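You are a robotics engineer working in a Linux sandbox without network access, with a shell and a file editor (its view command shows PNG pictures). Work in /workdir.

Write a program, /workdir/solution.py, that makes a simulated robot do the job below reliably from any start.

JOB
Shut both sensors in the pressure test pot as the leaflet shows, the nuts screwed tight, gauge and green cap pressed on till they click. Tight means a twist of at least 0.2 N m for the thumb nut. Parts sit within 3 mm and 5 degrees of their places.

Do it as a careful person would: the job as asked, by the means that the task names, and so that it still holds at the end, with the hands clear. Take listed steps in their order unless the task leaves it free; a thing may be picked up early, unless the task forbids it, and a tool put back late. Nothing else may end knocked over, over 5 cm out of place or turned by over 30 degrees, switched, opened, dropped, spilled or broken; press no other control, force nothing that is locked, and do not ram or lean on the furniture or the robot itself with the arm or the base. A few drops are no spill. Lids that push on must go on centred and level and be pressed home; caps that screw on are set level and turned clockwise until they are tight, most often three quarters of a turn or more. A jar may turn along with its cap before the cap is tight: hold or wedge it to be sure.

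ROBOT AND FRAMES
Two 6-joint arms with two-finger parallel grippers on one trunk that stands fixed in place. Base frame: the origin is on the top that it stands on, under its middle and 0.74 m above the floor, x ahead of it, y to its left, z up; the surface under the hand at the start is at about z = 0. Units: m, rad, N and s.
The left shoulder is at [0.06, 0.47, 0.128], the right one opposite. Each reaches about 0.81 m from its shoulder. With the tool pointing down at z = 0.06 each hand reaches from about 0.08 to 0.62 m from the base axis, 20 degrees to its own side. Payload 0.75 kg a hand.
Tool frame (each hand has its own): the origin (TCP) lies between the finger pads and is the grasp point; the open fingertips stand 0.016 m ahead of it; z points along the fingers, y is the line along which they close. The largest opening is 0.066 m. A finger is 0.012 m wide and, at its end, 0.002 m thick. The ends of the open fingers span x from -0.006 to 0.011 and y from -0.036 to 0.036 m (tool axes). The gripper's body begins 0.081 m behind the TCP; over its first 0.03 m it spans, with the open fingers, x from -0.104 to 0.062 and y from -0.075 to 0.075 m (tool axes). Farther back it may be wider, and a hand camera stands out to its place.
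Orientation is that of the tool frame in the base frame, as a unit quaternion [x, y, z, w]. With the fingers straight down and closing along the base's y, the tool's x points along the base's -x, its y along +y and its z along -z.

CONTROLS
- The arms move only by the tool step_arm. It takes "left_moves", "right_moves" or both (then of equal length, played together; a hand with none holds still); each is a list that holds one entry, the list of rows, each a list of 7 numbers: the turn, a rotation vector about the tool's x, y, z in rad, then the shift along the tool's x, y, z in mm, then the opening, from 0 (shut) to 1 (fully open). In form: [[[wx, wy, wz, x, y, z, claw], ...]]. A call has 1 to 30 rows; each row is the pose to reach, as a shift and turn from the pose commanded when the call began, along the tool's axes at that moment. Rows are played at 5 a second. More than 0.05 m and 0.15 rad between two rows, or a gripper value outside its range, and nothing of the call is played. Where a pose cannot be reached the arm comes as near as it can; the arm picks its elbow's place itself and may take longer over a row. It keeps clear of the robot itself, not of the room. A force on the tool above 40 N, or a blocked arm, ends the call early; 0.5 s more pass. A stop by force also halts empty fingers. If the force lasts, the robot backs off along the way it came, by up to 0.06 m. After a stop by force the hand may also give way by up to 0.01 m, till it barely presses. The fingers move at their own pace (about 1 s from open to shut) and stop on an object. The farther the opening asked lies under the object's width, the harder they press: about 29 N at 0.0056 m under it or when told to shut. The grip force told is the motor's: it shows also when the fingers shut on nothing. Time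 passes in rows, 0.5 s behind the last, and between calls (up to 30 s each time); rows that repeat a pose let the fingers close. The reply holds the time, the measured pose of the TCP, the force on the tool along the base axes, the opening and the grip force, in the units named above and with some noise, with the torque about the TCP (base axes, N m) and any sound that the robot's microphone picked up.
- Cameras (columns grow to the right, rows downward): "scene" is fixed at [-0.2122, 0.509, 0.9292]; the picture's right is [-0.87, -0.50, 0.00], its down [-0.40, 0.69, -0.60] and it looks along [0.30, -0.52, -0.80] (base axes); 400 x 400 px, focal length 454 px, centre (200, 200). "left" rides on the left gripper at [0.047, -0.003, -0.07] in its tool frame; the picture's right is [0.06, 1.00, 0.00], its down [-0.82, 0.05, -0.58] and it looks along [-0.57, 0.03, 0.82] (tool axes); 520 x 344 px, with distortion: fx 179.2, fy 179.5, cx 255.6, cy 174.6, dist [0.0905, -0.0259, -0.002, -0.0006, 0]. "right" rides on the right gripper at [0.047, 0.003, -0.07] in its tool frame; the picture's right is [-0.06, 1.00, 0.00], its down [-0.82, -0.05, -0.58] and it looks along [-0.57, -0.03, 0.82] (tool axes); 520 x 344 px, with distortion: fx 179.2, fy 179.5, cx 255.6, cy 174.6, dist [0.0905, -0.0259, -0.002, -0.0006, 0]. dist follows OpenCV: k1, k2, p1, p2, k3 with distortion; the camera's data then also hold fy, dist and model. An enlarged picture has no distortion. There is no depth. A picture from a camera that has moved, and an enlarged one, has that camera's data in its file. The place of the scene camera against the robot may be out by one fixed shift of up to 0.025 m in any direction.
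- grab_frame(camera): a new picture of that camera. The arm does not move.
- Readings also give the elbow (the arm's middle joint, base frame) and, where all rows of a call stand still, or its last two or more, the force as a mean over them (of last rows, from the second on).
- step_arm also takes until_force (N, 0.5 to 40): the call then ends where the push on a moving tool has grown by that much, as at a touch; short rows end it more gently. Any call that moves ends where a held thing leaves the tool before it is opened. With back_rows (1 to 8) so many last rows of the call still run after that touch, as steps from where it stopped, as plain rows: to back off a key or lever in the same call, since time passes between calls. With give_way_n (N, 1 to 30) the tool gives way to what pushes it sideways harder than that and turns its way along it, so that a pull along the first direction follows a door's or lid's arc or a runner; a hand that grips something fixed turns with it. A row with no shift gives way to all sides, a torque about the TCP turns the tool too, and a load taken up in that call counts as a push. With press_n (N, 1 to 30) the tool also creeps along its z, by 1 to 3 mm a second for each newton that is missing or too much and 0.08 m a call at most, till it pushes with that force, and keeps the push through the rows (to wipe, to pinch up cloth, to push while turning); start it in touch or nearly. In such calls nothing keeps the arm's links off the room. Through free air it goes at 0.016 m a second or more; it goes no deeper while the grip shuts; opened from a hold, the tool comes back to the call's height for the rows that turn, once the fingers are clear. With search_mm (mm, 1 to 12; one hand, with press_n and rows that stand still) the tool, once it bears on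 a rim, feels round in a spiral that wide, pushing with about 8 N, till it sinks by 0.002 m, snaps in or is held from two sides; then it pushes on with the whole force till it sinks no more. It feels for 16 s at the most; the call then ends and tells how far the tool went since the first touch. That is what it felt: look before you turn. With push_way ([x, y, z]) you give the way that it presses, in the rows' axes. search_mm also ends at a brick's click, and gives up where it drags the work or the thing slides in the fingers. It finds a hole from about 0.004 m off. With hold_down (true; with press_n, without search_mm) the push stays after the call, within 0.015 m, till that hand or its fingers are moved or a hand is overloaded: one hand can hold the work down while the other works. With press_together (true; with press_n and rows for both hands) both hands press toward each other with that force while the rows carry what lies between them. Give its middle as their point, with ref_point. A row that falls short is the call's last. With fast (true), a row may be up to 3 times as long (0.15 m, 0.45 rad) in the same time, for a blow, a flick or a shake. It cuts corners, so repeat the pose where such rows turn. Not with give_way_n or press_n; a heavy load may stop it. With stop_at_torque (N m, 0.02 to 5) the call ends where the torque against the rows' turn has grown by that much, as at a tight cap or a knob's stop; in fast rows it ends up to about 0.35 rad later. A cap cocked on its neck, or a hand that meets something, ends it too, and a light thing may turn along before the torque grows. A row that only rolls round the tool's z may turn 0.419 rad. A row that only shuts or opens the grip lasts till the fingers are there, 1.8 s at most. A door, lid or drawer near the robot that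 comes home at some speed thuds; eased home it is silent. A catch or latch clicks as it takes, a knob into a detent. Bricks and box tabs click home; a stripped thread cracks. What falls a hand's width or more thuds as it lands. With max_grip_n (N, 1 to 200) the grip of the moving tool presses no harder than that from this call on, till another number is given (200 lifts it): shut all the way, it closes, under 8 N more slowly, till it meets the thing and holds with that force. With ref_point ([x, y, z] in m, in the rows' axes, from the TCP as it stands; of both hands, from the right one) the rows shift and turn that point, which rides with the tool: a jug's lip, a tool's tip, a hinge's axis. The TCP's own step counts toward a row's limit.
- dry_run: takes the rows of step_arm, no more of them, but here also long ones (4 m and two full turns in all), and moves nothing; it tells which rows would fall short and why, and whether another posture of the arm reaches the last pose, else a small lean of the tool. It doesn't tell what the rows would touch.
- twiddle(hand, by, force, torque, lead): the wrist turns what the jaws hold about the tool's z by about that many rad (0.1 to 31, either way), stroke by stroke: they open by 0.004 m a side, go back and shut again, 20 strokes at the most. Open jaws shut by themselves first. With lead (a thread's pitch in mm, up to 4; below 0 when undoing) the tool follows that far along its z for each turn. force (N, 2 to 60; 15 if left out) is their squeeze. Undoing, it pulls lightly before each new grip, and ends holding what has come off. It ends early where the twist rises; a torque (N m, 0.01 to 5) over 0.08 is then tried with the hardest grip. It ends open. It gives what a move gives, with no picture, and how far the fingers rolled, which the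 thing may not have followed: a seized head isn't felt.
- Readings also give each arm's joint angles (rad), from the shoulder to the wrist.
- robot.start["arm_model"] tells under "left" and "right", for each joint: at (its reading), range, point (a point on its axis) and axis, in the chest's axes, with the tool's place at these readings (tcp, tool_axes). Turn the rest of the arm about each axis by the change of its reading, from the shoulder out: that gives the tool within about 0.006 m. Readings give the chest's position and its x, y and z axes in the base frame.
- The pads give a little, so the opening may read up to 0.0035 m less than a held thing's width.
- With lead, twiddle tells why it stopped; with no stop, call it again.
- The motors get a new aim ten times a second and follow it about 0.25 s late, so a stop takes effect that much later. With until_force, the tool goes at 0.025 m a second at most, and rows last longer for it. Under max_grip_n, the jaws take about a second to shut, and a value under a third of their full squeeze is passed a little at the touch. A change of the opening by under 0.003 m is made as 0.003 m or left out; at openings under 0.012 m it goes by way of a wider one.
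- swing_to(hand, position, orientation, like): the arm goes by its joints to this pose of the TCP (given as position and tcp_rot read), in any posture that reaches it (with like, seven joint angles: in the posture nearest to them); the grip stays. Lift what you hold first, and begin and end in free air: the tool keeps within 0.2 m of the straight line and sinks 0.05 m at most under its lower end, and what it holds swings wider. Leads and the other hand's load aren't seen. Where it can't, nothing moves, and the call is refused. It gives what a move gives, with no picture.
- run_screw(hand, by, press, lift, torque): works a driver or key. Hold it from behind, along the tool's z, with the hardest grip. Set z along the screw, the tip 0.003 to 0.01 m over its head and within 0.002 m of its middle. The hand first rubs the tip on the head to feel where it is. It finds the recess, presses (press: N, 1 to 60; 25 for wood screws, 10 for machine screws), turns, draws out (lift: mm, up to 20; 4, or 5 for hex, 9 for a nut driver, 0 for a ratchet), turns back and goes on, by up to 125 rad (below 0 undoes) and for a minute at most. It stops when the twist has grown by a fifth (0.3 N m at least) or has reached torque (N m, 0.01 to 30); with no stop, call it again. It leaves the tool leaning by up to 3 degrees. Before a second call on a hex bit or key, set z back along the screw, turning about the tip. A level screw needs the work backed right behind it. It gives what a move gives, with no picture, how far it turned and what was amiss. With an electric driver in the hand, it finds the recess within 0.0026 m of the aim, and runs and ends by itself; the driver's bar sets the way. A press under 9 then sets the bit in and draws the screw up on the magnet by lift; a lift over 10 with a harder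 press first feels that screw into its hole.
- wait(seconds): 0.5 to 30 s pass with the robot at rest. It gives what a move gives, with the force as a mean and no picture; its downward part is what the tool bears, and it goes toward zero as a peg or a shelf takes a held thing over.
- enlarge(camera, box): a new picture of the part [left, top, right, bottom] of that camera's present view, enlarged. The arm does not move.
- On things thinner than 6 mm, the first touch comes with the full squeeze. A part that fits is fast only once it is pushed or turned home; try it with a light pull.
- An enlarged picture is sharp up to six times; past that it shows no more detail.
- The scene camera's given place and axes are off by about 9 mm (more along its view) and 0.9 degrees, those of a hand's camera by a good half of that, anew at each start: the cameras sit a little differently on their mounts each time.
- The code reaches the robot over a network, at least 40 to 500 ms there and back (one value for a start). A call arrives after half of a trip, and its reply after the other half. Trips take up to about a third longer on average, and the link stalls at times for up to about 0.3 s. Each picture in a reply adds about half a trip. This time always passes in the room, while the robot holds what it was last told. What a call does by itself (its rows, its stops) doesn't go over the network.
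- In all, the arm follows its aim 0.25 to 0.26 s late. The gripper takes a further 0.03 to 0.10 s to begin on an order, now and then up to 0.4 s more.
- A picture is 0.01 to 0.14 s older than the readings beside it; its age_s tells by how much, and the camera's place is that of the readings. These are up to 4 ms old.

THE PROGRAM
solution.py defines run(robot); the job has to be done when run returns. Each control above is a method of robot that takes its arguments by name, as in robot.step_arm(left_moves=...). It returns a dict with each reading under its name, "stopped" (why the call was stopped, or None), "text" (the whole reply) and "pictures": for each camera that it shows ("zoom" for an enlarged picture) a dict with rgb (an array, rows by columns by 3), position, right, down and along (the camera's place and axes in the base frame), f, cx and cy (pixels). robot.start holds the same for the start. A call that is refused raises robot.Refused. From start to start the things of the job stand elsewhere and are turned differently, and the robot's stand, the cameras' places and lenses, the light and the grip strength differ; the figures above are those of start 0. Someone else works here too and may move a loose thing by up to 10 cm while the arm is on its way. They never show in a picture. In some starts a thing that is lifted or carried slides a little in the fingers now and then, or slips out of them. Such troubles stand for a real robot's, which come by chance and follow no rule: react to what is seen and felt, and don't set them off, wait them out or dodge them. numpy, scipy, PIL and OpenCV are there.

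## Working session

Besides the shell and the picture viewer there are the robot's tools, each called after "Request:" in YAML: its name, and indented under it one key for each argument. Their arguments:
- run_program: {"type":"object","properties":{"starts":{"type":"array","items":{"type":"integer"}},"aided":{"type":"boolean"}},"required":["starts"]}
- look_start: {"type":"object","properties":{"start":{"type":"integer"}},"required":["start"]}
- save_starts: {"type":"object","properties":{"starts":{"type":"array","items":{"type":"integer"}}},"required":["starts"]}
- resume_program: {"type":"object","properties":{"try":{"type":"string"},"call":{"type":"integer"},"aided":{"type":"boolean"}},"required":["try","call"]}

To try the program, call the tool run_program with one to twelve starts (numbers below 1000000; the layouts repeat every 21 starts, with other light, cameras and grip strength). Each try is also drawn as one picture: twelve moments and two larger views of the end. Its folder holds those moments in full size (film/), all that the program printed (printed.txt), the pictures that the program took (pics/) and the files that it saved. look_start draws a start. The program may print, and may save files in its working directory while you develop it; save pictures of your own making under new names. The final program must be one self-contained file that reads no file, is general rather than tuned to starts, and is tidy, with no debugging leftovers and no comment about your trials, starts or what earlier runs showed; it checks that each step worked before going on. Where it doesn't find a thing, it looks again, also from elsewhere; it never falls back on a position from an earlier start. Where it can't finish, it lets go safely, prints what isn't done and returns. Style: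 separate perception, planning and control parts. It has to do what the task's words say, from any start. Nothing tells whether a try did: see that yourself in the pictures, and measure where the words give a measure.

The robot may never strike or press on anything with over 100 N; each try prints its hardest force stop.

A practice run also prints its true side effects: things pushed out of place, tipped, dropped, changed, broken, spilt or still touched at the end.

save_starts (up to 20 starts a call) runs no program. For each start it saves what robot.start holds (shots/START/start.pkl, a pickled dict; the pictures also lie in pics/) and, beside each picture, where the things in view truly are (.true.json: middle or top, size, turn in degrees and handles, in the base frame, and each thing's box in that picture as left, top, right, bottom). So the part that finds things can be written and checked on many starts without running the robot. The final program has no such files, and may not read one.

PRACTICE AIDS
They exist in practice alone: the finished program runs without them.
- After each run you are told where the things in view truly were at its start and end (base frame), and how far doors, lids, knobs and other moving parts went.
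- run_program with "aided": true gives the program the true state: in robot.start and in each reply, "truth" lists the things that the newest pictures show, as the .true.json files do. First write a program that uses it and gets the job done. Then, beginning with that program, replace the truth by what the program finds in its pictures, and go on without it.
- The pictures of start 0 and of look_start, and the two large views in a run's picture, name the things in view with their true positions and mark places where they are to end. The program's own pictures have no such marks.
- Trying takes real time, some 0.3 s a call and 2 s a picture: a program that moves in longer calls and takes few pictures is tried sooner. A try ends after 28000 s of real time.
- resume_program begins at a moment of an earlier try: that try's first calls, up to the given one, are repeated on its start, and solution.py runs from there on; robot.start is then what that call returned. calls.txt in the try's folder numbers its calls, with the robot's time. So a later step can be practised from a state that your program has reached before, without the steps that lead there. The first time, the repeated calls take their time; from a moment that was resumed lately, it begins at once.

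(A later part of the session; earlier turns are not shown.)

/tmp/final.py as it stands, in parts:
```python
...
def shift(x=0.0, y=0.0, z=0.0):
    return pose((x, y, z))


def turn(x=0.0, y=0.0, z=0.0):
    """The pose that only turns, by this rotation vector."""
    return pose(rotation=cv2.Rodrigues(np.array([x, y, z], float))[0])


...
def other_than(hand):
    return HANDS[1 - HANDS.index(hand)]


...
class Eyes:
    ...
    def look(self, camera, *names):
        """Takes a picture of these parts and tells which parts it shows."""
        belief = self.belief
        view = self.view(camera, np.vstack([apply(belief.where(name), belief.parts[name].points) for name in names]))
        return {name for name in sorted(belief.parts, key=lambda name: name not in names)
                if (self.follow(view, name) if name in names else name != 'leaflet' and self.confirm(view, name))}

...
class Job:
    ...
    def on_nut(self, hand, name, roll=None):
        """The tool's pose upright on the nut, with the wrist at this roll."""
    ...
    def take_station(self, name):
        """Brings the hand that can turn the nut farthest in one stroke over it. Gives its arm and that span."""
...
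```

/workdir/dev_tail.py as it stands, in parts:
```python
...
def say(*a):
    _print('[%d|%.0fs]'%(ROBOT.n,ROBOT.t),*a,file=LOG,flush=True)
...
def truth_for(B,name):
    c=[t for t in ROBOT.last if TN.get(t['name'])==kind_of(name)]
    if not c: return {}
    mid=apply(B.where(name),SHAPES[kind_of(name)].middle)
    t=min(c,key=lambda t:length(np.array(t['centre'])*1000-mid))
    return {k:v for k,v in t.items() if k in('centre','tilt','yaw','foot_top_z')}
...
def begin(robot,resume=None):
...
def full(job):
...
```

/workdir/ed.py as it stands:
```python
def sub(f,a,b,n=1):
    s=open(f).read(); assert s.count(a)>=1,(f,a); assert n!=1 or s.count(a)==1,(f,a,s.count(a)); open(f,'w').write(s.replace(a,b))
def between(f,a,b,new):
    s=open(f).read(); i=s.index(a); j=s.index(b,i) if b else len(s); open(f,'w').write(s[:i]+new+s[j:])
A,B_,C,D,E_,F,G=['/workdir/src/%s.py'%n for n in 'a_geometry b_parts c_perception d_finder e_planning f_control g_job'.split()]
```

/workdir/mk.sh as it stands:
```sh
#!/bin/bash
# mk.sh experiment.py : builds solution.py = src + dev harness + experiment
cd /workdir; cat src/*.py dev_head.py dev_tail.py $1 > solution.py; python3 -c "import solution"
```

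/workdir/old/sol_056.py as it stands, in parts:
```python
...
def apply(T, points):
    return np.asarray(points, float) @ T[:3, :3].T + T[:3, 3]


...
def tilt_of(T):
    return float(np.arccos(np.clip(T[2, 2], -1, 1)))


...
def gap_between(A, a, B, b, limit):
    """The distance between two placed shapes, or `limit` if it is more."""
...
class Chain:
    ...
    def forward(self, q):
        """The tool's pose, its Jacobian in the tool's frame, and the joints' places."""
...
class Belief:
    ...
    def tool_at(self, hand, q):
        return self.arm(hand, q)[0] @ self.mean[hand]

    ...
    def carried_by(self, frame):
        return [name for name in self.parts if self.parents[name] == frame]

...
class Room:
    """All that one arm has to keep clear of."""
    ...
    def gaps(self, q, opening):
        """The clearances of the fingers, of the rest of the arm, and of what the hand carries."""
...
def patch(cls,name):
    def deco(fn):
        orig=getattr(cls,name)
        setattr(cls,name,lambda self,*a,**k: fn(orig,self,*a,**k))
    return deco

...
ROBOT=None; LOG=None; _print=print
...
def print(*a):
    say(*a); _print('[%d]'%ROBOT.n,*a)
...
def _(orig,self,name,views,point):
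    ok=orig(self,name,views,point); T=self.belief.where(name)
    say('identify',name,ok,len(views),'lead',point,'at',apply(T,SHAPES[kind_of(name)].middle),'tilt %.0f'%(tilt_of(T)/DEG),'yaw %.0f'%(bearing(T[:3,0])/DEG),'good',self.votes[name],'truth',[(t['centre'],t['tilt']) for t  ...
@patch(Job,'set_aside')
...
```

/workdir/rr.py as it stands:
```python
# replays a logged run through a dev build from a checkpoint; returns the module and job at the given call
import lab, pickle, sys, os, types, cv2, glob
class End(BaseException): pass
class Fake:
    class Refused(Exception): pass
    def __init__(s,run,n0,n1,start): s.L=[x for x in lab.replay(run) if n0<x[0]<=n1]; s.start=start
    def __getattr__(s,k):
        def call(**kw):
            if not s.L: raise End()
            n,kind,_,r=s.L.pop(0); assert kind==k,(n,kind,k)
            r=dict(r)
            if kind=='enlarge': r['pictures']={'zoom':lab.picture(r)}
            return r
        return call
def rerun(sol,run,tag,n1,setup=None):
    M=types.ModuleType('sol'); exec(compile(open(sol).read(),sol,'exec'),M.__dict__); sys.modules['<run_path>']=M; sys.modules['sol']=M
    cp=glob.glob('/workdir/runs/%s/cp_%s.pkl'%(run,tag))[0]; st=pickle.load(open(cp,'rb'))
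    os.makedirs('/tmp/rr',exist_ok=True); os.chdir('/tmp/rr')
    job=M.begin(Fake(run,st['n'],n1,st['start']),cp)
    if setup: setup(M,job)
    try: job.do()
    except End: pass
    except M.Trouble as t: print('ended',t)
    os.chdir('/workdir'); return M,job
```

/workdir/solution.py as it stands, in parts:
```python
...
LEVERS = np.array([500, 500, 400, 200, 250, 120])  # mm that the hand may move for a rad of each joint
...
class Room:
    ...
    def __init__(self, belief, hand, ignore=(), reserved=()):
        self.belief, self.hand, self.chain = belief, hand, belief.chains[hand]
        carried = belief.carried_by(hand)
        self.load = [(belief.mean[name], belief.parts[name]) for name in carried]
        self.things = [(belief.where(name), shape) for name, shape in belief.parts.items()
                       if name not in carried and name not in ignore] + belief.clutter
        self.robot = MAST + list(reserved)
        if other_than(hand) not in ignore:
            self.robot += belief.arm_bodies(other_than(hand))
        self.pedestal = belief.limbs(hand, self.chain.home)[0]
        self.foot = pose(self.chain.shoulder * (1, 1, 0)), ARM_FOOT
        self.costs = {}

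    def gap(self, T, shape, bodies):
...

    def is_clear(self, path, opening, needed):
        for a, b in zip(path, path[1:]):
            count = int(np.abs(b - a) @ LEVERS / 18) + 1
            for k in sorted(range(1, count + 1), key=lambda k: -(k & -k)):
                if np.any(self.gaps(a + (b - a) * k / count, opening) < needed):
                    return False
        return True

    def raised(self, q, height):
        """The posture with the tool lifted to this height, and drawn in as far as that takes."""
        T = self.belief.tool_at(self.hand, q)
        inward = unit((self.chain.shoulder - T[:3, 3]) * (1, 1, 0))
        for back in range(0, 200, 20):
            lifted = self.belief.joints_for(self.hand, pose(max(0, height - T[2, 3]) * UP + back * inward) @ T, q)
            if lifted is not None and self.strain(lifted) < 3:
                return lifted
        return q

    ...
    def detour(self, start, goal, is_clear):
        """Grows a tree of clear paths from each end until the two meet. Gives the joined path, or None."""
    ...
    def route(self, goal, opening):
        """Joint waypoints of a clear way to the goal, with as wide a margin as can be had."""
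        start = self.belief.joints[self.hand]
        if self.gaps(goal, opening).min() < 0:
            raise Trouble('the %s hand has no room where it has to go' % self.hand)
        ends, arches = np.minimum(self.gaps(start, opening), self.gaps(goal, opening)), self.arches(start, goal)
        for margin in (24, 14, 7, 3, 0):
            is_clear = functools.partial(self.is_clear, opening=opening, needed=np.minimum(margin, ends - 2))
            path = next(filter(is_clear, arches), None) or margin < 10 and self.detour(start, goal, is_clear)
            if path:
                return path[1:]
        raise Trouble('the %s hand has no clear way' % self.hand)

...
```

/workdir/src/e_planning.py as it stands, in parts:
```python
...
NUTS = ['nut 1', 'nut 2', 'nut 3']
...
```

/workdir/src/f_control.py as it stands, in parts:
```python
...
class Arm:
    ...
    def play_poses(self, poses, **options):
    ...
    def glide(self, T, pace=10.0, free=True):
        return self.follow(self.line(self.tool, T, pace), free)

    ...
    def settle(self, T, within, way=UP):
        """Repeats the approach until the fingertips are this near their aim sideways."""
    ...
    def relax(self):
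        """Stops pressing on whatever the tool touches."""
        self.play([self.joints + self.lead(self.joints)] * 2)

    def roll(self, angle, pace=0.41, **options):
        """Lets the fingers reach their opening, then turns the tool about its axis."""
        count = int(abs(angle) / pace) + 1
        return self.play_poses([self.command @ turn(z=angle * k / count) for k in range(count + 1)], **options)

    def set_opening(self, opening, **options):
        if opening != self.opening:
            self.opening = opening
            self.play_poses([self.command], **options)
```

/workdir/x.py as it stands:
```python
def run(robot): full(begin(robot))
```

View /workdir/v/a.png

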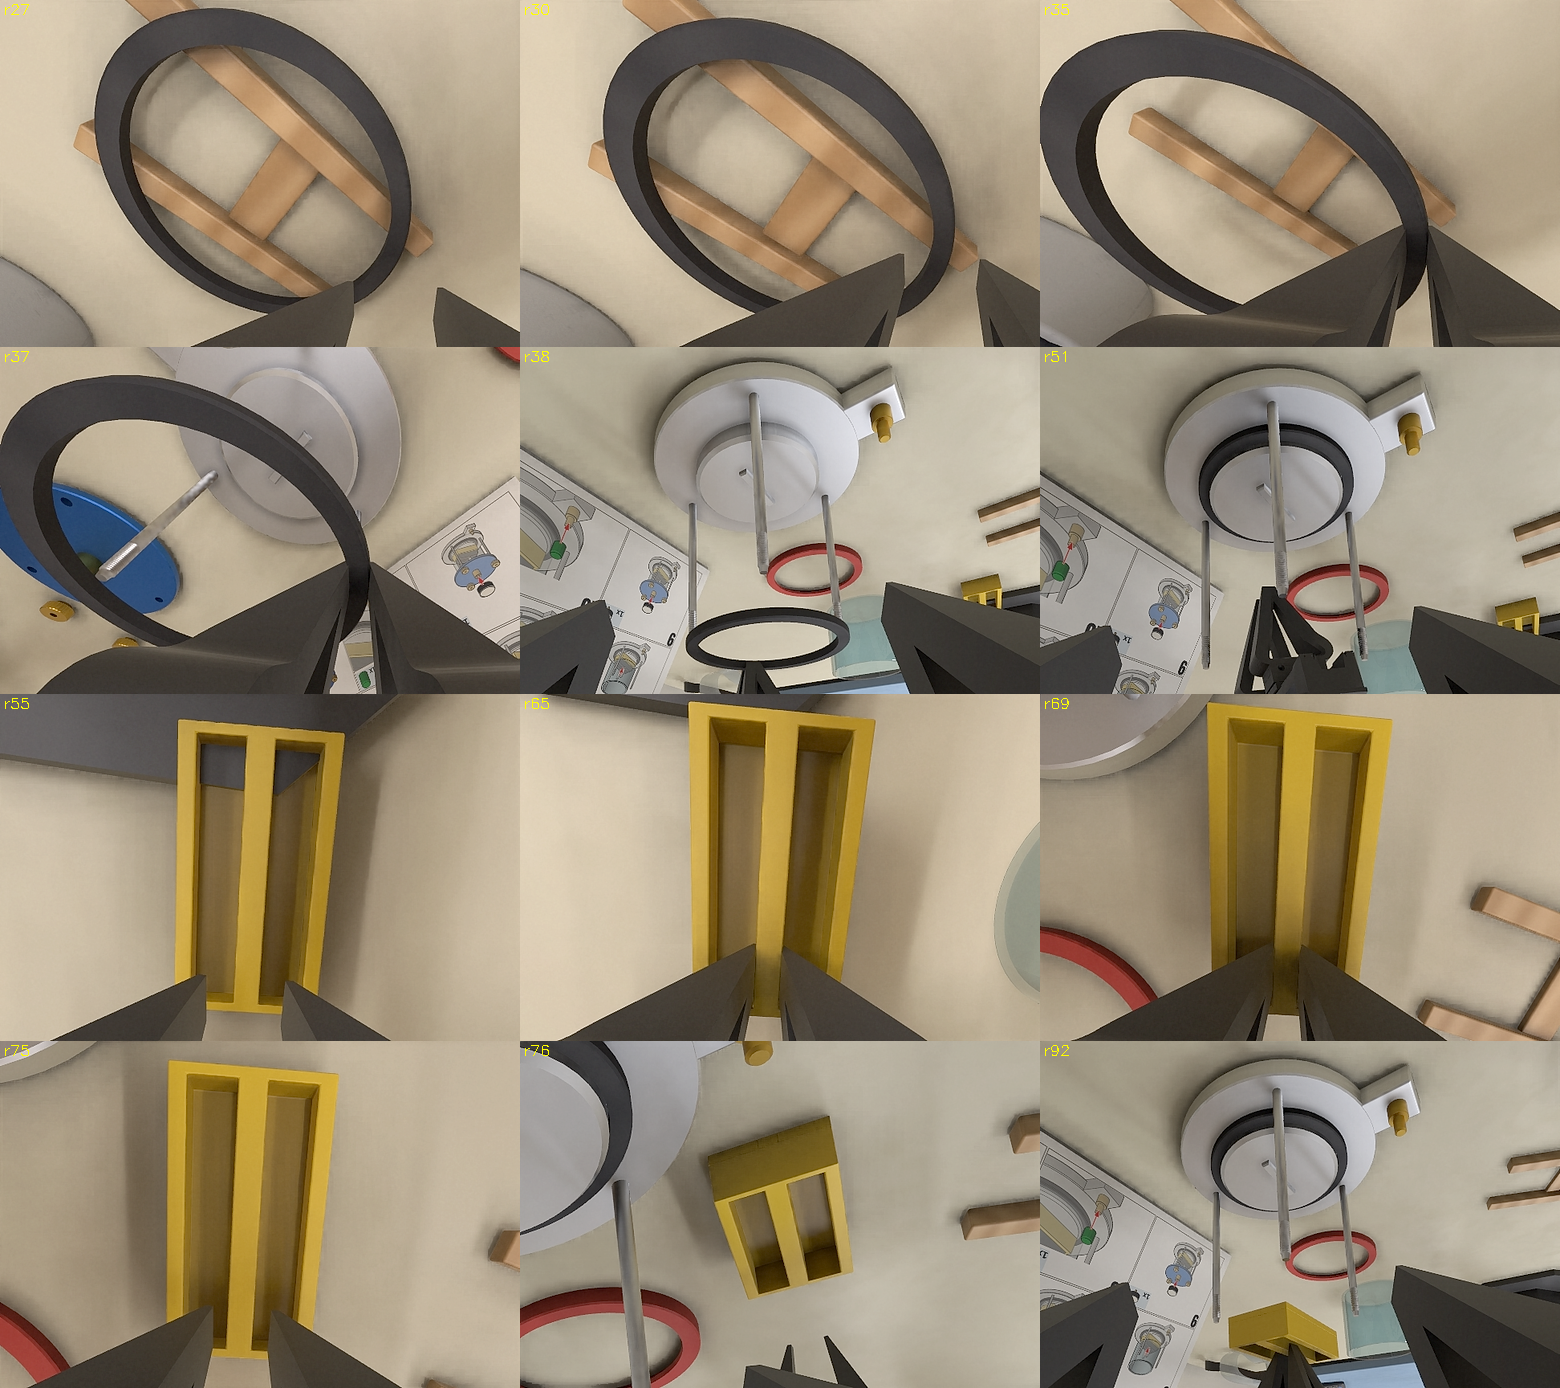

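View /workdir/runs/056_start67/film.png

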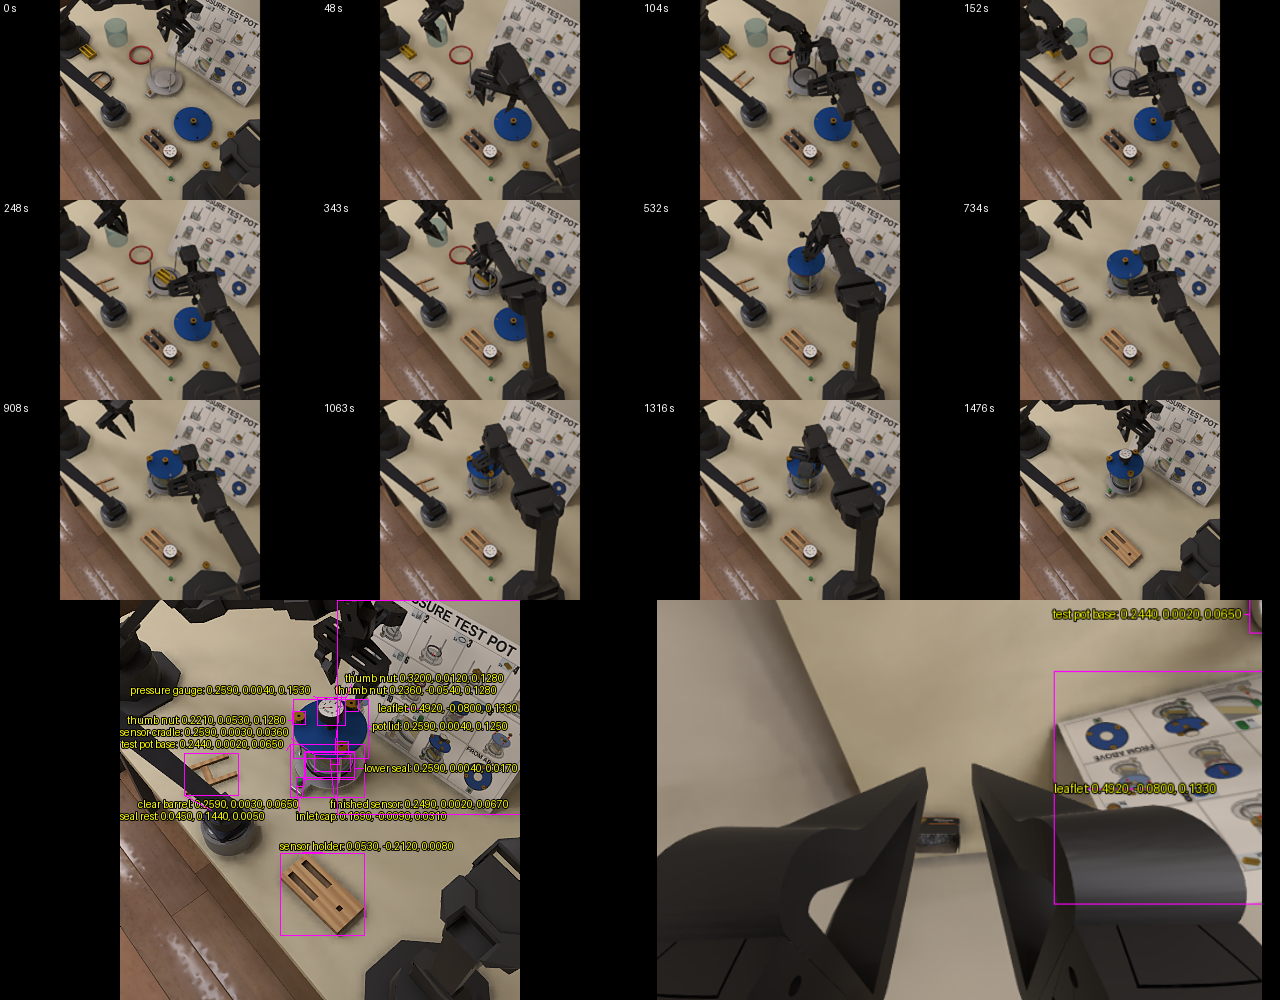

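```bash
cd /workdir && cat calls.py; python3 calls.py 056_start67 left 58 72 | cut -c1-250; sed -n 60,72p runs/056_start67/calls.txt | cut -c1-200
```

```text
import pickle,sys,numpy as np
np.set_printoptions(precision=3,suppress=True,linewidth=200)
run,hand,a,b=sys.argv[1],sys.argv[2],int(sys.argv[3]),int(sys.argv[4])
L=pickle.load(open('runs/%s/log.pkl'%run,'rb'))
for n,k,kw,r in L:
    if a<=n<=b:
        o={x:y for x,y in kw.items() if 'moves' not in x}
        mv=[x for x in kw if 'moves' in x]
        if hand+'_position' in r:
            print(n,k,mv and (mv[0],len(kw[mv[0]][0])),o,'p',np.round(np.array(r[hand+'_position'])*1e3,1),'q',np.array(r[hand+'_joint angles'])[[0,1,3,4,5,6]],'F',r[hand+'_contact_force'],'T',r[hand+'_ft_torque'],'w',r[hand+'_gripper_width'],(r.get('stopped') or '')[:60])
            if len(sys.argv)>5 and mv: print(np.array(kw[mv[0]][0])); print(r['text'][:int(sys.argv[5])])
        else: print(n,k,o)
58 enlarge {'camera': 'left', 'box': [136, 29, 372, 185]}
59 step_arm ('left_moves', 5) {} p [102.5 317.   37.9] q [ 1.365 -0.197  2.524 -0.058  1.119 -0.133] F [0.6, 0.5, -0.9] T [-0.2, 0.0, 0.01] w 0.015 
60 step_arm ('left_moves', 7) {} p [103.4 317.7  29.9] q [ 1.363 -0.171  2.534 -0.061  1.086 -0.138] F [-0.1, 0.7, -0.6] T [0.05, -0.03, -0.02] w 0.015 
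61 step_arm ('left_moves', 7) {} p [102.1 316.2  28.9] q [ 1.367 -0.162  2.531 -0.058  1.082 -0.138] F [-0.9, -1.9, -1.4] T [0.07, -0.04, -0.03] w 0.015 
62 step_arm ('left_moves', 1) {'max_grip_n': 200} p [102.1 316.2  28.9] q [ 1.367 -0.162  2.531 -0.058  1.082 -0.14 ] F [-0.4, -1.6, -0.2] T [0.07, -0.07, -0.02] w 0.0062 
63 step_arm ('left_moves', 7) {} p [111.  287.2  37.8] q [ 1.354 -0.093  2.414 -0.059  1.134 -0.15 ] F [0.1, -0.2, -1.7] T [0.09, 0.02, 0.02] w 0.0062 
64 step_arm ('left_moves', 6) {} p [110.2 288.   60.7] q [ 1.356 -0.157  2.382 -0.056  1.229 -0.152] F [-0.3, -1.4, -1.9] T [-0.03, -0.06, -0.03] w 0.0062 
65 enlarge {'camera': 'left', 'box': [103, 0, 408, 202]}
66 step_arm ('right_moves', 5) {} p [110.4 287.9  60.9] q [ 1.356 -0.157  2.382 -0.056  1.229 -0.152] F [0.7, -0.1, -2.2] T [-0.09, -0.03, 0.0] w 0.0062 
67 step_arm ('left_moves', 30) {} p [144.6 176.1  52.3] q [ 1.236 -0.045  2.26   0.115  0.833  1.836] F [-2.7, 6.8, -0.4] T [0.18, 0.11, -0.01] w 0.0062 
68 step_arm ('left_moves', 13) {} p [170.2 135.1  57.2] q [ 1.192 -0.002  2.213  0.175  0.67   2.613] F [0.5, -0.5, -2.1] T [-0.09, -0.07, 0.03] w 0.0062 
69 enlarge {'camera': 'left', 'box': [103, 0, 410, 203]}
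70 step_arm ('left_moves', 7) {} p [170.1 136.4  38.8] q [1.19  0.037 2.243 0.194 0.602 2.592] F [0.1, 0.5, -2.3] T [-0.19, -0.08, 0.03] w 0.0062 
71 step_arm ('left_moves', 7) {} p [170.1 135.7  33.6] q [1.192 0.049 2.251 0.197 0.579 2.585] F [-1.2, 0.2, -1.5] T [-0.13, -0.08, 0.02] w 0.0062 
72 step_arm ('left_moves', 7) {} p [171.6 135.2  27.7] q [1.19  0.066 2.255 0.197 0.557 2.587] F [2.2, -2.9, 0.8] T [0.18, 0.12, 0.01] w 0.0062 
60 140.5 s step_arm
61 142.6 s step_arm
62 143.6 s step_arm
63 145.6 s step_arm
64 147.4 s step_arm
65 147.6 s enlarge
66 152.4 s step_arm
67 159.4 s step_arm
68 162.6 s step_arm
69 162.7 s enlarge
70 165.0 s step_arm
71 167.0 s step_arm
72 169.0 s step_arm
```

```bash
cd /workdir && cat > t72.py <<'EOF'
from rr import *
import numpy as np
def setup(M,job):
    @M.patch(M.Arm,'follow')
    def _(orig,self,path,free=True):
        B=self.belief
        if len(path)>20 and B.carried_by(self.hand):
            R=M.Room(B,self.hand); n=B.carried_by(self.hand)[0]
            for q in path[::2]:
                T=B.tool_at(self.hand,q); P=T@B.mean[n]
                print(M.ROBOT.n,T[:3,3].round(),R.gaps(q,self.width).round(1),'low',M.apply(P,B.parts[n].points)[:,2].min().round(1),'tilt %.0f'%(M.tilt_of(P)/M.DEG),'rest',round(M.gap_between(P,B.parts[n],*B.clutter[0],99),1), self.chain.forward(q)[0][:3,3].round())
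        return orig(self,path,free)
M,job=rerun('/workdir/old/sol_056.py','056_start67','20',70,setup)
EOF
python3 t72.py
```

```text
66 [109. 287.  59.] [40.  40.  -1.4] low 32.2 tilt 0 rest 55.2 [110. 288.  61.]
66 [109. 284.  58.] [40.  40.   2.9] low 30.9 tilt 1 rest 51.4 [111. 284.  60.]
66 [110. 277.  57.] [40. 40. 11.] low 27.6 tilt 3 rest 44.9 [112. 278.  59.]
66 [112. 268.  55.] [40.  40.  18.6] low 23.1 tilt 5 rest 37.0 [113. 269.  57.]
66 [114. 257.  53.] [39.  40.  17.9] low 17.9 tilt 8 rest 30.6 [116. 258.  55.]
66 [117. 243.  52.] [37. 40. 13.] low 13.0 tilt 11 rest 21.2 [119. 244.  54.]
66 [122. 228.  51.] [35.7 40.   2.6] low 9.5 tilt 13 rest 2.6 [123. 229.  52.]
66 [127. 212.  50.] [34.6 40.   1.2] low 8.2 tilt 14 rest 1.2 [128. 214.  51.]
66 [133. 197.  50.] [34.9 40.   1.1] low 8.1 tilt 14 rest 1.1 [135. 198.  51.]
66 [140. 182.  50.] [35.5 40.   3.1] low 10.2 tilt 12 rest 3.1 [141. 183.  52.]
66 [148. 168.  51.] [36.8 40.   7.1] low 14.0 tilt 10 rest 7.1 [149. 169.  52.]
66 [155. 156.  53.] [38.5 40.  18.7] low 18.7 tilt 7 rest 26.3 [155. 158.  54.]
66 [161. 147.  54.] [40.  40.  23.2] low 23.2 tilt 4 rest 39.8 [162. 148.  55.]
66 [166. 140.  55.] [40.  39.6 26.9] low 26.9 tilt 2 rest 45.3 [166. 141.  56.]
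66 [169. 136.  56.] [40.  40.  29.2] low 29.2 tilt 1 rest 48.6 [169. 137.  57.]
66 [170. 134.  56.] [40.  40.  28.2] low 30.0 tilt 0 rest 50.0 [170. 136.  57.]
```

```bash
cd /workdir && cat > p8.py <<'EOF'
from ed import *
between(E_,'    def is_clear(self, path, opening, needed):','    def raised(','''    def gaps_along(self, path, opening):
        """The clearances all along a path, in an order that finds a narrow place early."""
        for a, b in zip(path, path[1:]):
            count = int(np.abs(b - a) @ LEVERS / 18) + 1
            for k in sorted(range(1, count + 1), key=lambda k: -(k & -k)):
                q = a + (b - a) * k / count
                if (q.tobytes(), opening) not in self.passed:
                    self.passed[q.tobytes(), opening] = self.gaps(q, opening)
                yield self.passed[q.tobytes(), opening]

    def is_clear(self, path, opening, needed):
        return all(np.all(gaps >= needed) for gaps in self.gaps_along(path, opening))

    def exposure(self, path, opening):
        """The cost of a path's length, and of how long and how closely it runs by things."""
        return sum(15 + (np.maximum(0, 24 - gaps) ** 2).sum() for gaps in self.gaps_along(path, opening))

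''')
sub(E_,'''        self.costs = {}
''','''        self.costs, self.passed = {}, {}
''')
sub(E_,'''            path = next(filter(is_clear, arches), None) or margin < 10 and self.detour(start, goal, is_clear)
''','''            paths = itertools.islice(filter(is_clear, arches), 1 if ends.min() > 24 else 4)
            path = (min(paths, key=lambda path: self.exposure(path, opening), default=None)
                    or margin < 10 and self.detour(start, goal, is_clear))
''')
EOF
python3 p8.py; ./mk.sh x.py; sed -i "s#/workdir/old/sol_056.py#/workdir/solution.py#" t72.py; python3 t72.py 2>&1 | tail -30
grep -v 'votes\|CHECKP\|\]    left\|\]    right' runs/056_start64/log.txt | awk '/^\[6[1-4]/' | cut -c1-220
```

```text
66 [109. 287.  66.] [40.  40.  -1.6] low 39.1 tilt 0 rest 59.0 [110. 288.  68.]
66 [109. 287.  86.] [40.  40.  -1.9] low 59.9 tilt 0 rest 72.6 [110. 288.  89.]
66 [109. 286.  86.] [40.  40.   0.1] low 59.7 tilt 0 rest 71.1 [111. 287.  88.]
66 [110. 281.  85.] [40.  40.   6.2] low 57.3 tilt 2 rest 66.9 [111. 282.  87.]
66 [111. 274.  84.] [40.  40.  14.3] low 53.6 tilt 4 rest 61.3 [113. 275.  86.]
66 [113. 264.  82.] [40.  40.  22.1] low 49.0 tilt 7 rest 55.9 [114. 265.  84.]
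66 [116. 252.  81.] [40.  40.  35.6] low 44.1 tilt 9 rest 50.9 [117. 254.  83.]
66 [119. 239.  80.] [40. 40. 38.] low 39.9 tilt 12 rest 38.0 [121. 240.  81.]
66 [124. 224.  79.] [40.  40.  30.2] low 37.2 tilt 14 rest 30.2 [125. 225.  80.]
66 [129. 209.  79.] [40.  40.  29.7] low 36.7 tilt 14 rest 29.7 [131. 210.  80.]
66 [136. 193.  79.] [40.  40.  30.1] low 37.1 tilt 14 rest 30.1 [137. 195.  80.]
66 [143. 179.  80.] [40.  40.  32.6] low 39.7 tilt 12 rest 32.6 [144. 181.  81.]
66 [149. 166.  81.] [40.  40.  36.7] low 43.9 tilt 10 rest 36.7 [150. 168.  82.]
66 [156. 155.  83.] [40. 40. 40.] low 48.8 tilt 7 rest 50.3 [157. 157.  83.]
66 [162. 146.  84.] [40. 40. 40.] low 53.3 tilt 4 rest 60.8 [162. 148.  85.]
66 [166. 139.  85.] [40. 40. 40.] low 56.9 tilt 2 rest 65.3 [167. 141.  86.]
66 [169. 135.  86.] [40.  40.  35.9] low 59.2 tilt 1 rest 68.0 [170. 137.  87.]
66 [170. 134.  86.] [40.  40.  33.1] low 60.0 tilt 0 rest 69.1 [171. 136.  87.]
66 [170. 134.  64.] [40. 40. 33.] low 37.4 tilt 0 rest 53.9 [171. 135.  65.]
[61|154s]   look left cradle:221/0.97/0
[61|154s] held: width 6.1 vs plan [ 0.07 -0.03 -0.1   0.47  0.06  0.  ]
[64|165s]   look left cradle:220/0.96/1
[614|1302s]   look left base:44/0.75/0 nut 1:33/0.94/7
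[615|1302s]   look right base:261/0.76/4 nut 1:45/0.91/1
[622|1314s]   look right base:261/0.74/0 nut 1:45/0.76/0
[622|1314s] stroke nut 1 left low -2.7 by 2.70 turned 0.58 w 22.5 Tz 0.02 stop gap -0.05 pot [ 0.05  0.15 -0.12] lid tilt 0.2
[623|1317s] DONE? nut 1 [-0.11  0.68 -0.31] tilt 0.5 yaw 59.9 truth {}
[623|1317s] ===== tighten nut 2
[626|1322s]   look left !base:11/0.64/3 nut 2:35/0.94/1
[627|1322s]   look right base:270/0.71/2 nut 2:46/0.91/1
[633|1334s] stroke nut 2 left low -2.7 by 2.70 turned 0.66 w 19.1 Tz -0.17 stop gap 0.08 pot [0. 0. 0.] lid tilt 0.2
[633|1334s] Trouble: the fingers missed the nut 2
[633|1334s] recover nut 2 believed [231.5   58.26 121.09] base truth []
[637|1338s]   look left !base:37/0.24/2 nut 2:34/0.91/2
[638|1338s]   look right base:267/0.76/0 nut 2:47/0.89/19
[641|1346s]   look left !base:0/0.00/0 nut 2:35/1.00/6
[642|1346s]   look right base:267/0.72/14 nut 2:48/0.94/1
```

```bash
cd /workdir && grep -v 'votes\|CHECKP\|\]    left\|\]    right' runs/056_start62/log.txt | awk '/^\[6[7-9][0-9]|^\[7[0-6][0-9]/' | cut -c1-220
```

```text
[671|1294s]   look right gauge:225/0.80/8
[674|1298s]   look right gauge:297/0.83/2
[679|1306s]   look right gauge:267/0.80/1
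[679|1306s] held: width 48.6 vs plan [ 0.05  0.47 -1.46 -0.54 -0.25 -0.01]
[680|1309s] STOPPED stopped in row 8 (right hand): the held thing left the tool; the commanded pose is now the measured one
[682|1311s] Trouble: something has slipped from the right hand
[682|1311s] recover gauge believed [  75.24 -167.05   89.53] right truth []
[688|1318s]   stock right !lid:24/0.25/0 !nut 2:24/0.17/0 !nut 3:29/0.14/0 !gauge:63/0.21/0
[696|1343s] identify gauge True 4 lead [  51.6  -219.89   37.22] at [  50.71 -218.23   31.34] tilt 47 yaw -115 good 4 truth []
[696|1343s] pick gauge right at [  44.61 -214.23   46.47] lean 25 to [226.86  22.85 132.79]
[700|1368s]   look right gauge:193/0.73/20
[703|1372s]   look right gauge:222/0.82/3
[708|1379s]   look right gauge:212/0.97/1
[708|1379s] held: width 48.6 vs plan [-1.05 -0.48  0.15  0.3  -0.47  0.76]
[710|1386s]   look right !base:0/0.00/0 gauge:164/0.96/1
[711|1386s]   look left base:207/0.75/5 gauge:77/0.64/2
[711|1386s] inspect gauge [ 2.83  0.25 35.62] tilt 0.58 change [ 0.12  0.22  0.04 -0.03  0.23  0.84]
[715|1392s]   look right !base:0/0.00/0 gauge:159/1.00/0
[716|1392s]   look left base:223/0.74/0 gauge:84/0.46/1
[716|1392s] inspect gauge [-0.07  0.15 17.24] tilt 0.10 change [-0.03  0.01  0.03 -0.06  0.17  0.1 ]
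[720|1402s]   peck gauge [-1.04  0.7   8.55] F [1.1, -0.6, 4.1]
[722|1403s]   look right !base:0/0.00/0 gauge:156/0.97/0
[723|1403s]   look left base:225/0.69/0 gauge:74/0.45/0
[723|1403s] inspect gauge [-1.1   0.12  8.25] tilt 0.62 change [ 0.06 -0.01  0.02 -0.24 -0.07  0.05]
[723|1403s] Trouble: the gauge is not in
[723|1403s] recover gauge believed [227.08  23.95 141.06] right truth []
[726|1406s]   look right gauge:212/1.00/0
[729|1410s]   look right !base:0/0.00/0 gauge:170/0.99/0
[730|1410s]   look left base:207/0.70/0 gauge:78/0.51/1
[730|1410s] inspect gauge [-0.41 -0.07 34.82] tilt 0.17 change [ 0.18  0.02  0.02  0.25  0.33 -0.  ]
[733|1415s]   look right !base:0/0.00/0 gauge:160/0.99/0
[734|1415s]   look left base:223/0.74/0 gauge:84/0.48/0
[734|1415s] inspect gauge [-0.46  0.05 16.51] tilt 0.20 change [ 0.04  0.05  0.01 -0.12 -0.08  0.15]
[737|1422s]   peck gauge [ 0.08 -0.09  8.19] F [-1.4, -1.7, -1.8]
[739|1424s]   look right !base:0/0.00/0 gauge:152/0.97/0
[740|1424s]   look left base:231/0.72/1 gauge:72/0.46/2
[740|1424s] inspect gauge [-0.78  0.45  1.41] tilt 0.22 change [ 0.15  0.12  0.   -0.23  0.17 -0.19]
[741|1426s]   push 8 [array([-0.29,  0.98,  0.49])] miss [0.79 0.26 0.48] 0.56 deg F [2.7, 6.2, 17.5] 
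[742|1427s] HEARD snap
[742|1427s]   push 13 [array([ 0.19,  1.13, -0.73])] miss [ 0.64 -0.15 -0.77] 1.25 deg F [2.8, 12.2, 22.1] snap
[743|1429s]   push 12 [array([ 0.2 ,  1.23, -0.66])] miss [ 0.72 -0.15 -0.7 ] 1.25 deg F [0.0, 5.7, 14.9] snap
[744|1430s] release gauge [ 0.19  1.33 -0.84] F [-0.9, -1.0, -4.4]
[747|1433s]   look right !base:0/0.00/0 gauge:161/0.86/1
[748|1433s]   look left base:231/0.72/0 gauge:84/0.56/3
[748|1433s] DONE? gauge [ 0.07  0.69 -0.35] tilt 0.4 yaw -60.0 truth {}
[748|1433s] ===== press on the cap
[748|1433s] pick cap right at [ 173.48 -303.4    21.47] lean 25 to [137.08  33.7   24.35]
[752|1449s]   look right cap:75/0.99/1
[755|1452s]   look right cap:96/0.99/1
[760|1459s]   look right cap:63/0.86/1
[760|1459s] held: width 12.5 vs plan [-0.4  -0.82  0.02 -0.    0.11  0.29]
[763|1470s]   look right cap:65/0.62/1
[764|1470s]   look right base:148/0.50/1
[765|1470s]   look left base:269/0.67/1 !gauge:24/0.17/0
[765|1470s] inspect cap [ 0.09 -0.59 23.  ] tilt 0.44 change [ 0.39 -0.1  -0.15 -0.45  0.19 -0.71]
[769|1477s]   look right cap:67/0.63/0
```

```bash
cd /workdir && for r in runs/056_start*; do echo -n "${r#runs/056_}: "; awk '/===== tighten/{t=1; printf " | "} /===== press/{t=0} t&&/stroke/{for(i=1;i<=NF;i++){if($i=="turned")a=$(i+1); if($i=="w")w=$(i+1); if($i=="gap")g=$(i+1)}; printf "%s%s(%s) ", a, ($0~/stop/?"s":""), w}' $r/log.txt; echo; done; grep -h "DONE? nut" runs/056_start5[568]/log.txt | tail -30 | cut -c1-100
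```

```text
start55:  | 2.69(22.5) 2.69(22.2) 1.92s(22.2)  | 2.69(24.0) 2.68(22.2) 1.57s(22.0)  | 2.69(23.5) 2.68(23.5) 0.60s(22.2)  | 0.42s(22.5)  | 0.71s(22.5)  | 0.71s(22.2) 
start56:  | 2.69(23.6) 1.77s(22.4)  | 2.69(23.6) 2.68(22.2) 1.00s(22.4)  | 2.69(22.4) 2.69(23.2) 1.04s(22.4)  | 0.28s(22.4)  | 0.43s(22.8)  | 0.68s(22.4) 
start58:  | 2.69(22.7) 2.70(24.0) 2.65s(22.4)  | 2.67(22.4) 1.11s(22.4)  | 2.69(22.4) 2.69(23.7) 0.52s(23.0)  | 0.31s(22.4)  | 0.39s(22.1)  | 0.40s(22.1) 
start59:  | 2.69(23.8) 2.69(22.8) 2.16s(22.3)  | 2.69(22.1) 2.68(22.1) 1.02s(22.3)  | 2.69(22.3) 2.69(22.3) 1.09s(22.3)  | 0.64s(22.3)  | 0.45s(22.1)  | 0.34s(22.1) 
start60:  | 2.70(23.8) 2.70(22.2) 2.68(23.0) 0.16s(22.2)  | 2.68(22.2) 2.34s(22.2)  | 2.69(23.8) 2.67s(22.2)  | 0.14s(22.2)  | 0.86s(22.2)  | 0.79s(22.2) 
start61:  | 2.69(23.7) 2.69(22.2) 1.74s(22.2)  | 2.69(22.2) 2.70(22.9) 1.49s(22.2)  | 2.69(22.6) 2.69(24.1) 0.65s(22.2)  | 0.20s(22.6)  | 0.19s(22.9)  | 0.06s(23.7) 
start62:  | 2.70(22.1) 2.69(23.8) 1.00s(22.2)  | 2.69(23.8) 2.57s(22.2)  | 2.69(22.1) 2.70(23.8) 0.77s(22.2)  | 0.28s(22.6)  | 0.52s(22.2)  | 0.09s(22.2) 
start63:  | 2.69(22.3) 2.69(23.1) 1.85s(23.4)  | 2.69(23.9) 2.67(22.3) 0.55s(22.3)  | 2.69(23.8) 2.68(22.1) 0.94s(21.8)  | 0.08s(22.4)  | 0.65s(22.3)  | 0.07s(22.3) 
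start64:  | 2.69(22.9) 2.69(22.1) 1.34s(22.3)  | 2.68(22.1) 2.67(22.3) 0.69s(22.3)  | 2.69(23.6) 2.69(22.9) 1.29s(22.3)  | 0.58s(22.5)  | 0.66s(19.1) 0.72s(22.3)  | 0.61s(22.3) 
start65:  | 2.69(23.8) 2.69(22.6) 1.49s(22.2)  | 2.69(23.8) 2.68(22.6) 0.95s(22.2)  | 2.69(23.8) 2.67(22.2) 0.49s(22.2)  | 0.04s(23.0)  | 0.41s(22.2)  | 0.60s(22.2) 
start66:  | 2.69(23.8) 2.69(22.3) 1.36s(22.0)  | 2.68(22.3) 2.36s(22.2)  | 2.69(22.2) 2.68(23.9) 0.43s(22.3)  | 0.48s(22.3)  | 0.45s(22.2)  | 0.48s(22.2) 
start67:  | 2.69(22.3) 2.69(22.1) 1.08s(22.3)  | 2.69(22.3) 2.68(22.3) 0.88s(22.3)  | 2.69(22.3) 2.68(22.1) 0.77s(22.3)  | 0.32s(22.4)  | 0.38s(22.3)  | 0.08s(22.3) 
[497|979s] DONE? nut 1 [-0.26  0.42 -0.19] tilt 0.3 yaw 75.0 truth {}
[522|1034s] DONE? nut 2 [ 0.03 -0.28  0.15] tilt 0.1 yaw 15.0 truth {}
[544|1077s] DONE? nut 3 [0.39 0.31 0.12] tilt 0.1 yaw 45.0 truth {}
[556|1096s] DONE? nut 1 [-0.14  0.35 -0.07] tilt 0.3 yaw 75.0 truth {}
[568|1116s] DONE? nut 2 [ 0.06 -0.2   0.14] tilt 0.2 yaw 15.0 truth {}
[580|1136s] DONE? nut 3 [0.37 0.31 0.15] tilt 0.0 yaw 45.0 truth {}
[269|554s] DONE? nut 1 [-0.95  0.43  5.93] tilt 1.4 yaw 105.0 truth {}
[327|671s] DONE? nut 1 [-0.56  0.26  0.53] tilt 0.2 yaw 105.0 truth {}
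[361|732s] DONE? nut 2 [-0.25 -0.29  6.  ] tilt 0.3 yaw 45.0 truth {}
[413|846s] DONE? nut 2 [-0.13  0.11  1.  ] tilt 0.6 yaw 45.0 truth {}
[446|912s] DONE? nut 3 [0.16 0.14 6.07] tilt 0.7 yaw 45.0 truth {}
[499|1028s] DONE? nut 3 [0.19 0.34 1.01] tilt 0.2 yaw 45.0 truth {}
[518|1075s] DONE? nut 1 [-0.22  0.49 -0.33] tilt 0.1 yaw 105.0 truth {}
[543|1133s] DONE? nut 2 [-0.11 -0.02 -0.03] tilt 0.3 yaw 45.0 truth {}
[568|1190s] DONE? nut 3 [0.18 0.21 0.11] tilt 0.2 yaw 45.0 truth {}
[580|1211s] DONE? nut 1 [-0.11  0.39 -0.26] tilt 0.1 yaw 105.0 truth {}
[595|1244s] DONE? nut 2 [-0.05 -0.07  0.06] tilt 0.3 yaw 45.0 truth {}
[614|1286s] DONE? nut 3 [0.19 0.2  0.11] tilt 0.1 yaw 45.0 truth {}
[274|598s] DONE? nut 1 [-0.02  0.22  5.81] tilt 0.3 yaw -75.0 truth {}
[343|736s] DONE? nut 1 [0.14 0.31 0.72] tilt 0.6 yaw -75.0 truth {}
[375|801s] DONE? nut 2 [-0.07 -0.17  5.94] tilt 0.4 yaw 30.0 truth {}
[435|938s] DONE? nut 2 [-0.37  0.08  0.72] tilt 0.7 yaw 30.0 truth {}
[466|996s] DONE? nut 3 [0.25 0.16 6.24] tilt 0.8 yaw -120.0 truth {}
[517|1114s] DONE? nut 3 [0.18 0.23 1.11] tilt 0.5 yaw -120.0 truth {}
[542|1178s] DONE? nut 1 [-0.08  0.28 -0.21] tilt 0.4 yaw -75.0 truth {}
[562|1226s] DONE? nut 2 [-0.13 -0.12  0.32] tilt 0.2 yaw 30.0 truth {}
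[588|1288s] DONE? nut 3 [0.48 0.22 0.23] tilt 0.2 yaw -120.0 truth {}
[601|1313s] DONE? nut 1 [ 0.07  0.29 -0.1 ] tilt 0.3 yaw -75.0 truth {}
[616|1348s] DONE? nut 2 [-0.08 -0.12  0.3 ] tilt 0.2 yaw 30.0 truth {}
[631|1383s] DONE? nut 3 [0.41 0.19 0.28] tilt 0.1 yaw -120.0 truth {}
```

```bash
cd /workdir && cat dev_head.py; sed -n '/^def full/,$p;/^def finish/,/^def /p' dev_tail.py dev_head.py | head -40
```

```text
# ---------------------------------------------------------------- dev harness (not part of the final program)
import pickle, time, os, traceback
np.set_printoptions(precision=2,suppress=True,linewidth=170)
DM=np.array([1/DEG]*3+[1]*3)
TN={'test pot base':'base','lower seal':'lower seal','upper seal':'upper seal','sensor cradle':'cradle','clear barrel':'barrel','pot lid':'lid','thumb nut':'nut','pressure gauge':'gauge','inlet cap':'cap','finished sensor':'sensor','sensor holder':'holder','leaflet':'leaflet'}
def truth_pose(t):
    c=np.array(t['centre'])*1000
    T=shift(c[0],c[1],t['foot_top_z'][0]*1000)@turn(z=t['yaw']*DEG)
    return T@shift(y=15) if TN[t['name']]=='base' else T
class Logged:
    def __init__(s,robot,n=0):
        s._r=robot; s.t=0; s.start=robot.start; s.n=n; s.log=[]; s.truth=list(robot.start.get('truth') or []); s.last=s.truth; s.Refused=robot.Refused
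    def __getattr__(s,k):
        f=getattr(s._r,k)
        def call(**kw):
            s.n+=1
            r=f(**kw); s.t=r.get('t',s.t)
            if r.get('truth'): s.truth+=r['truth']; s.last=r['truth']
            q=dict(r); q['pictures']={c:{a:b for a,b in p.items() if a!='rgb'} for c,p in (r.get('pictures') or {}).items()}
            s.log.append((s.n,k,kw,q))
            if r.get('stopped') and 'torque grew' not in r['stopped']: print('STOPPED',r['stopped'][:110])
            if r.get('heard'): say('HEARD',r['heard'])
            return r
        return call
def patch(cls,name):
    def deco(fn):
        orig=getattr(cls,name)
        setattr(cls,name,lambda self,*a,**k: fn(orig,self,*a,**k))
    return deco
def finish(job,rep=True):
    if rep: report(job)
    pickle.dump(ROBOT.log,open('log.pkl','wb'))
def full(job):
def full(job):
    try:
        try: job.do()
        except Exception as t: print('Giving up:',repr(t)); say(traceback.format_exc())
        job.retire()
        print('Not done: %d steps from %s'%(len(job.steps),job.steps[0][0]) if job.steps else 'The pot is shut.')
    except Exception: print(traceback.format_exc()[-400:]); say(traceback.format_exc())
    finish(job)


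# ---------------------------------------------------------------- dev harness (not part of the final program)
import pickle, time, os, traceback
np.set_printoptions(precision=2,suppress=True,linewidth=170)
DM=np.array([1/DEG]*3+[1]*3)
TN={'test pot base':'base','lower seal':'lower seal','upper seal':'upper seal','sensor cradle':'cradle','clear barrel':'barrel','pot lid':'lid','thumb nut':'nut','pressure gauge':'gauge','inlet cap':'cap','finished sensor':'sensor','sensor holder':'holder','leaflet':'leaflet'}
def truth_pose(t):
    c=np.array(t['centre'])*1000
    T=shift(c[0],c[1],t['foot_top_z'][0]*1000)@turn(z=t['yaw']*DEG)
    return T@shift(y=15) if TN[t['name']]=='base' else T
class Logged:
    def __init__(s,robot,n=0):
        s._r=robot; s.t=0; s.start=robot.start; s.n=n; s.log=[]; s.truth=list(robot.start.get('truth') or []); s.last=s.truth; s.Refused=robot.Refused
    def __getattr__(s,k):
        f=getattr(s._r,k)
        def call(**kw):
            s.n+=1
            r=f(**kw); s.t=r.get('t',s.t)
            if r.get('truth'): s.truth+=r['truth']; s.last=r['truth']
            q=dict(r); q['pictures']={c:{a:b for a,b in p.items() if a!='rgb'} for c,p in (r.get('pictures') or {}).items()}
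            s.log.append((s.n,k,kw,q))
            if r.get('stopped') and 'torque grew' not in r['stopped']: print('STOPPED',r['stopped'][:110])
            if r.get('heard'): say('HEARD',r['heard'])
            return r
        return call
def patch(cls,name):
    def deco(fn):
```

```bash
cd /workdir && cat > e23.py <<'EOF'
def yaws(job):
    return {n:truth_for(job.belief,n).get('yaw') for n in NUTS+['base','lid']}
def probe(job,name):
    """practice only: measures the twist at which a tightened nut begins to move"""
    arm,low,high=job.take_station(name); low+=0.3
    arm.roll(low-arm.wound); arm.settle(job.on_nut(arm.hand,name,low),1.2)
    job.eyes.look(other_than(arm.hand),'base',name); say('PROBE before',name,yaws(job))
    arm.set_opening(0.0,max_grip_n=200); arm.play_poses([arm.command]*3); w0=arm.wound; t0=arm.reply[arm.hand+'_ft_torque'][2]
    job.eyes.look(other_than(arm.hand),'base',name); say('PROBE gripped',name,yaws(job),'Tz',t0)
    for k in range(14):
        arm.play_poses([arm.command@turn(z=0.025)]*4); tz=arm.reply[arm.hand+'_ft_torque'][2]
        job.eyes.look(other_than(arm.hand),'base',name); y=yaws(job)
        say('PROBE',name,'cmd %.3f got %.3f Tz %.2f w %.1f'%(0.025*(k+1),arm.wound-w0,tz,arm.width),y[name],y['base'])
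        if abs(tz)>0.45: break
    arm.relax(); arm.set_opening(job.NUT_OPENING); arm.glide(shift(z=35)@arm.tool,free=False)
def run(robot):
    job=begin(robot)
    job.steps[-2:-2]=[('probe '+n,functools.partial(probe,job),n) for n in NUTS]
    @patch(Job,'stroke')
    def _(orig,self,arm,name,*a,**k):
        r=orig(self,arm,name,*a,**k)
        if k['max_grip_n']>100: say('YAWS',name,yaws(self))
        return r
    full(job)
EOF
./mk.sh e23.py
```

```text
(no output)
```

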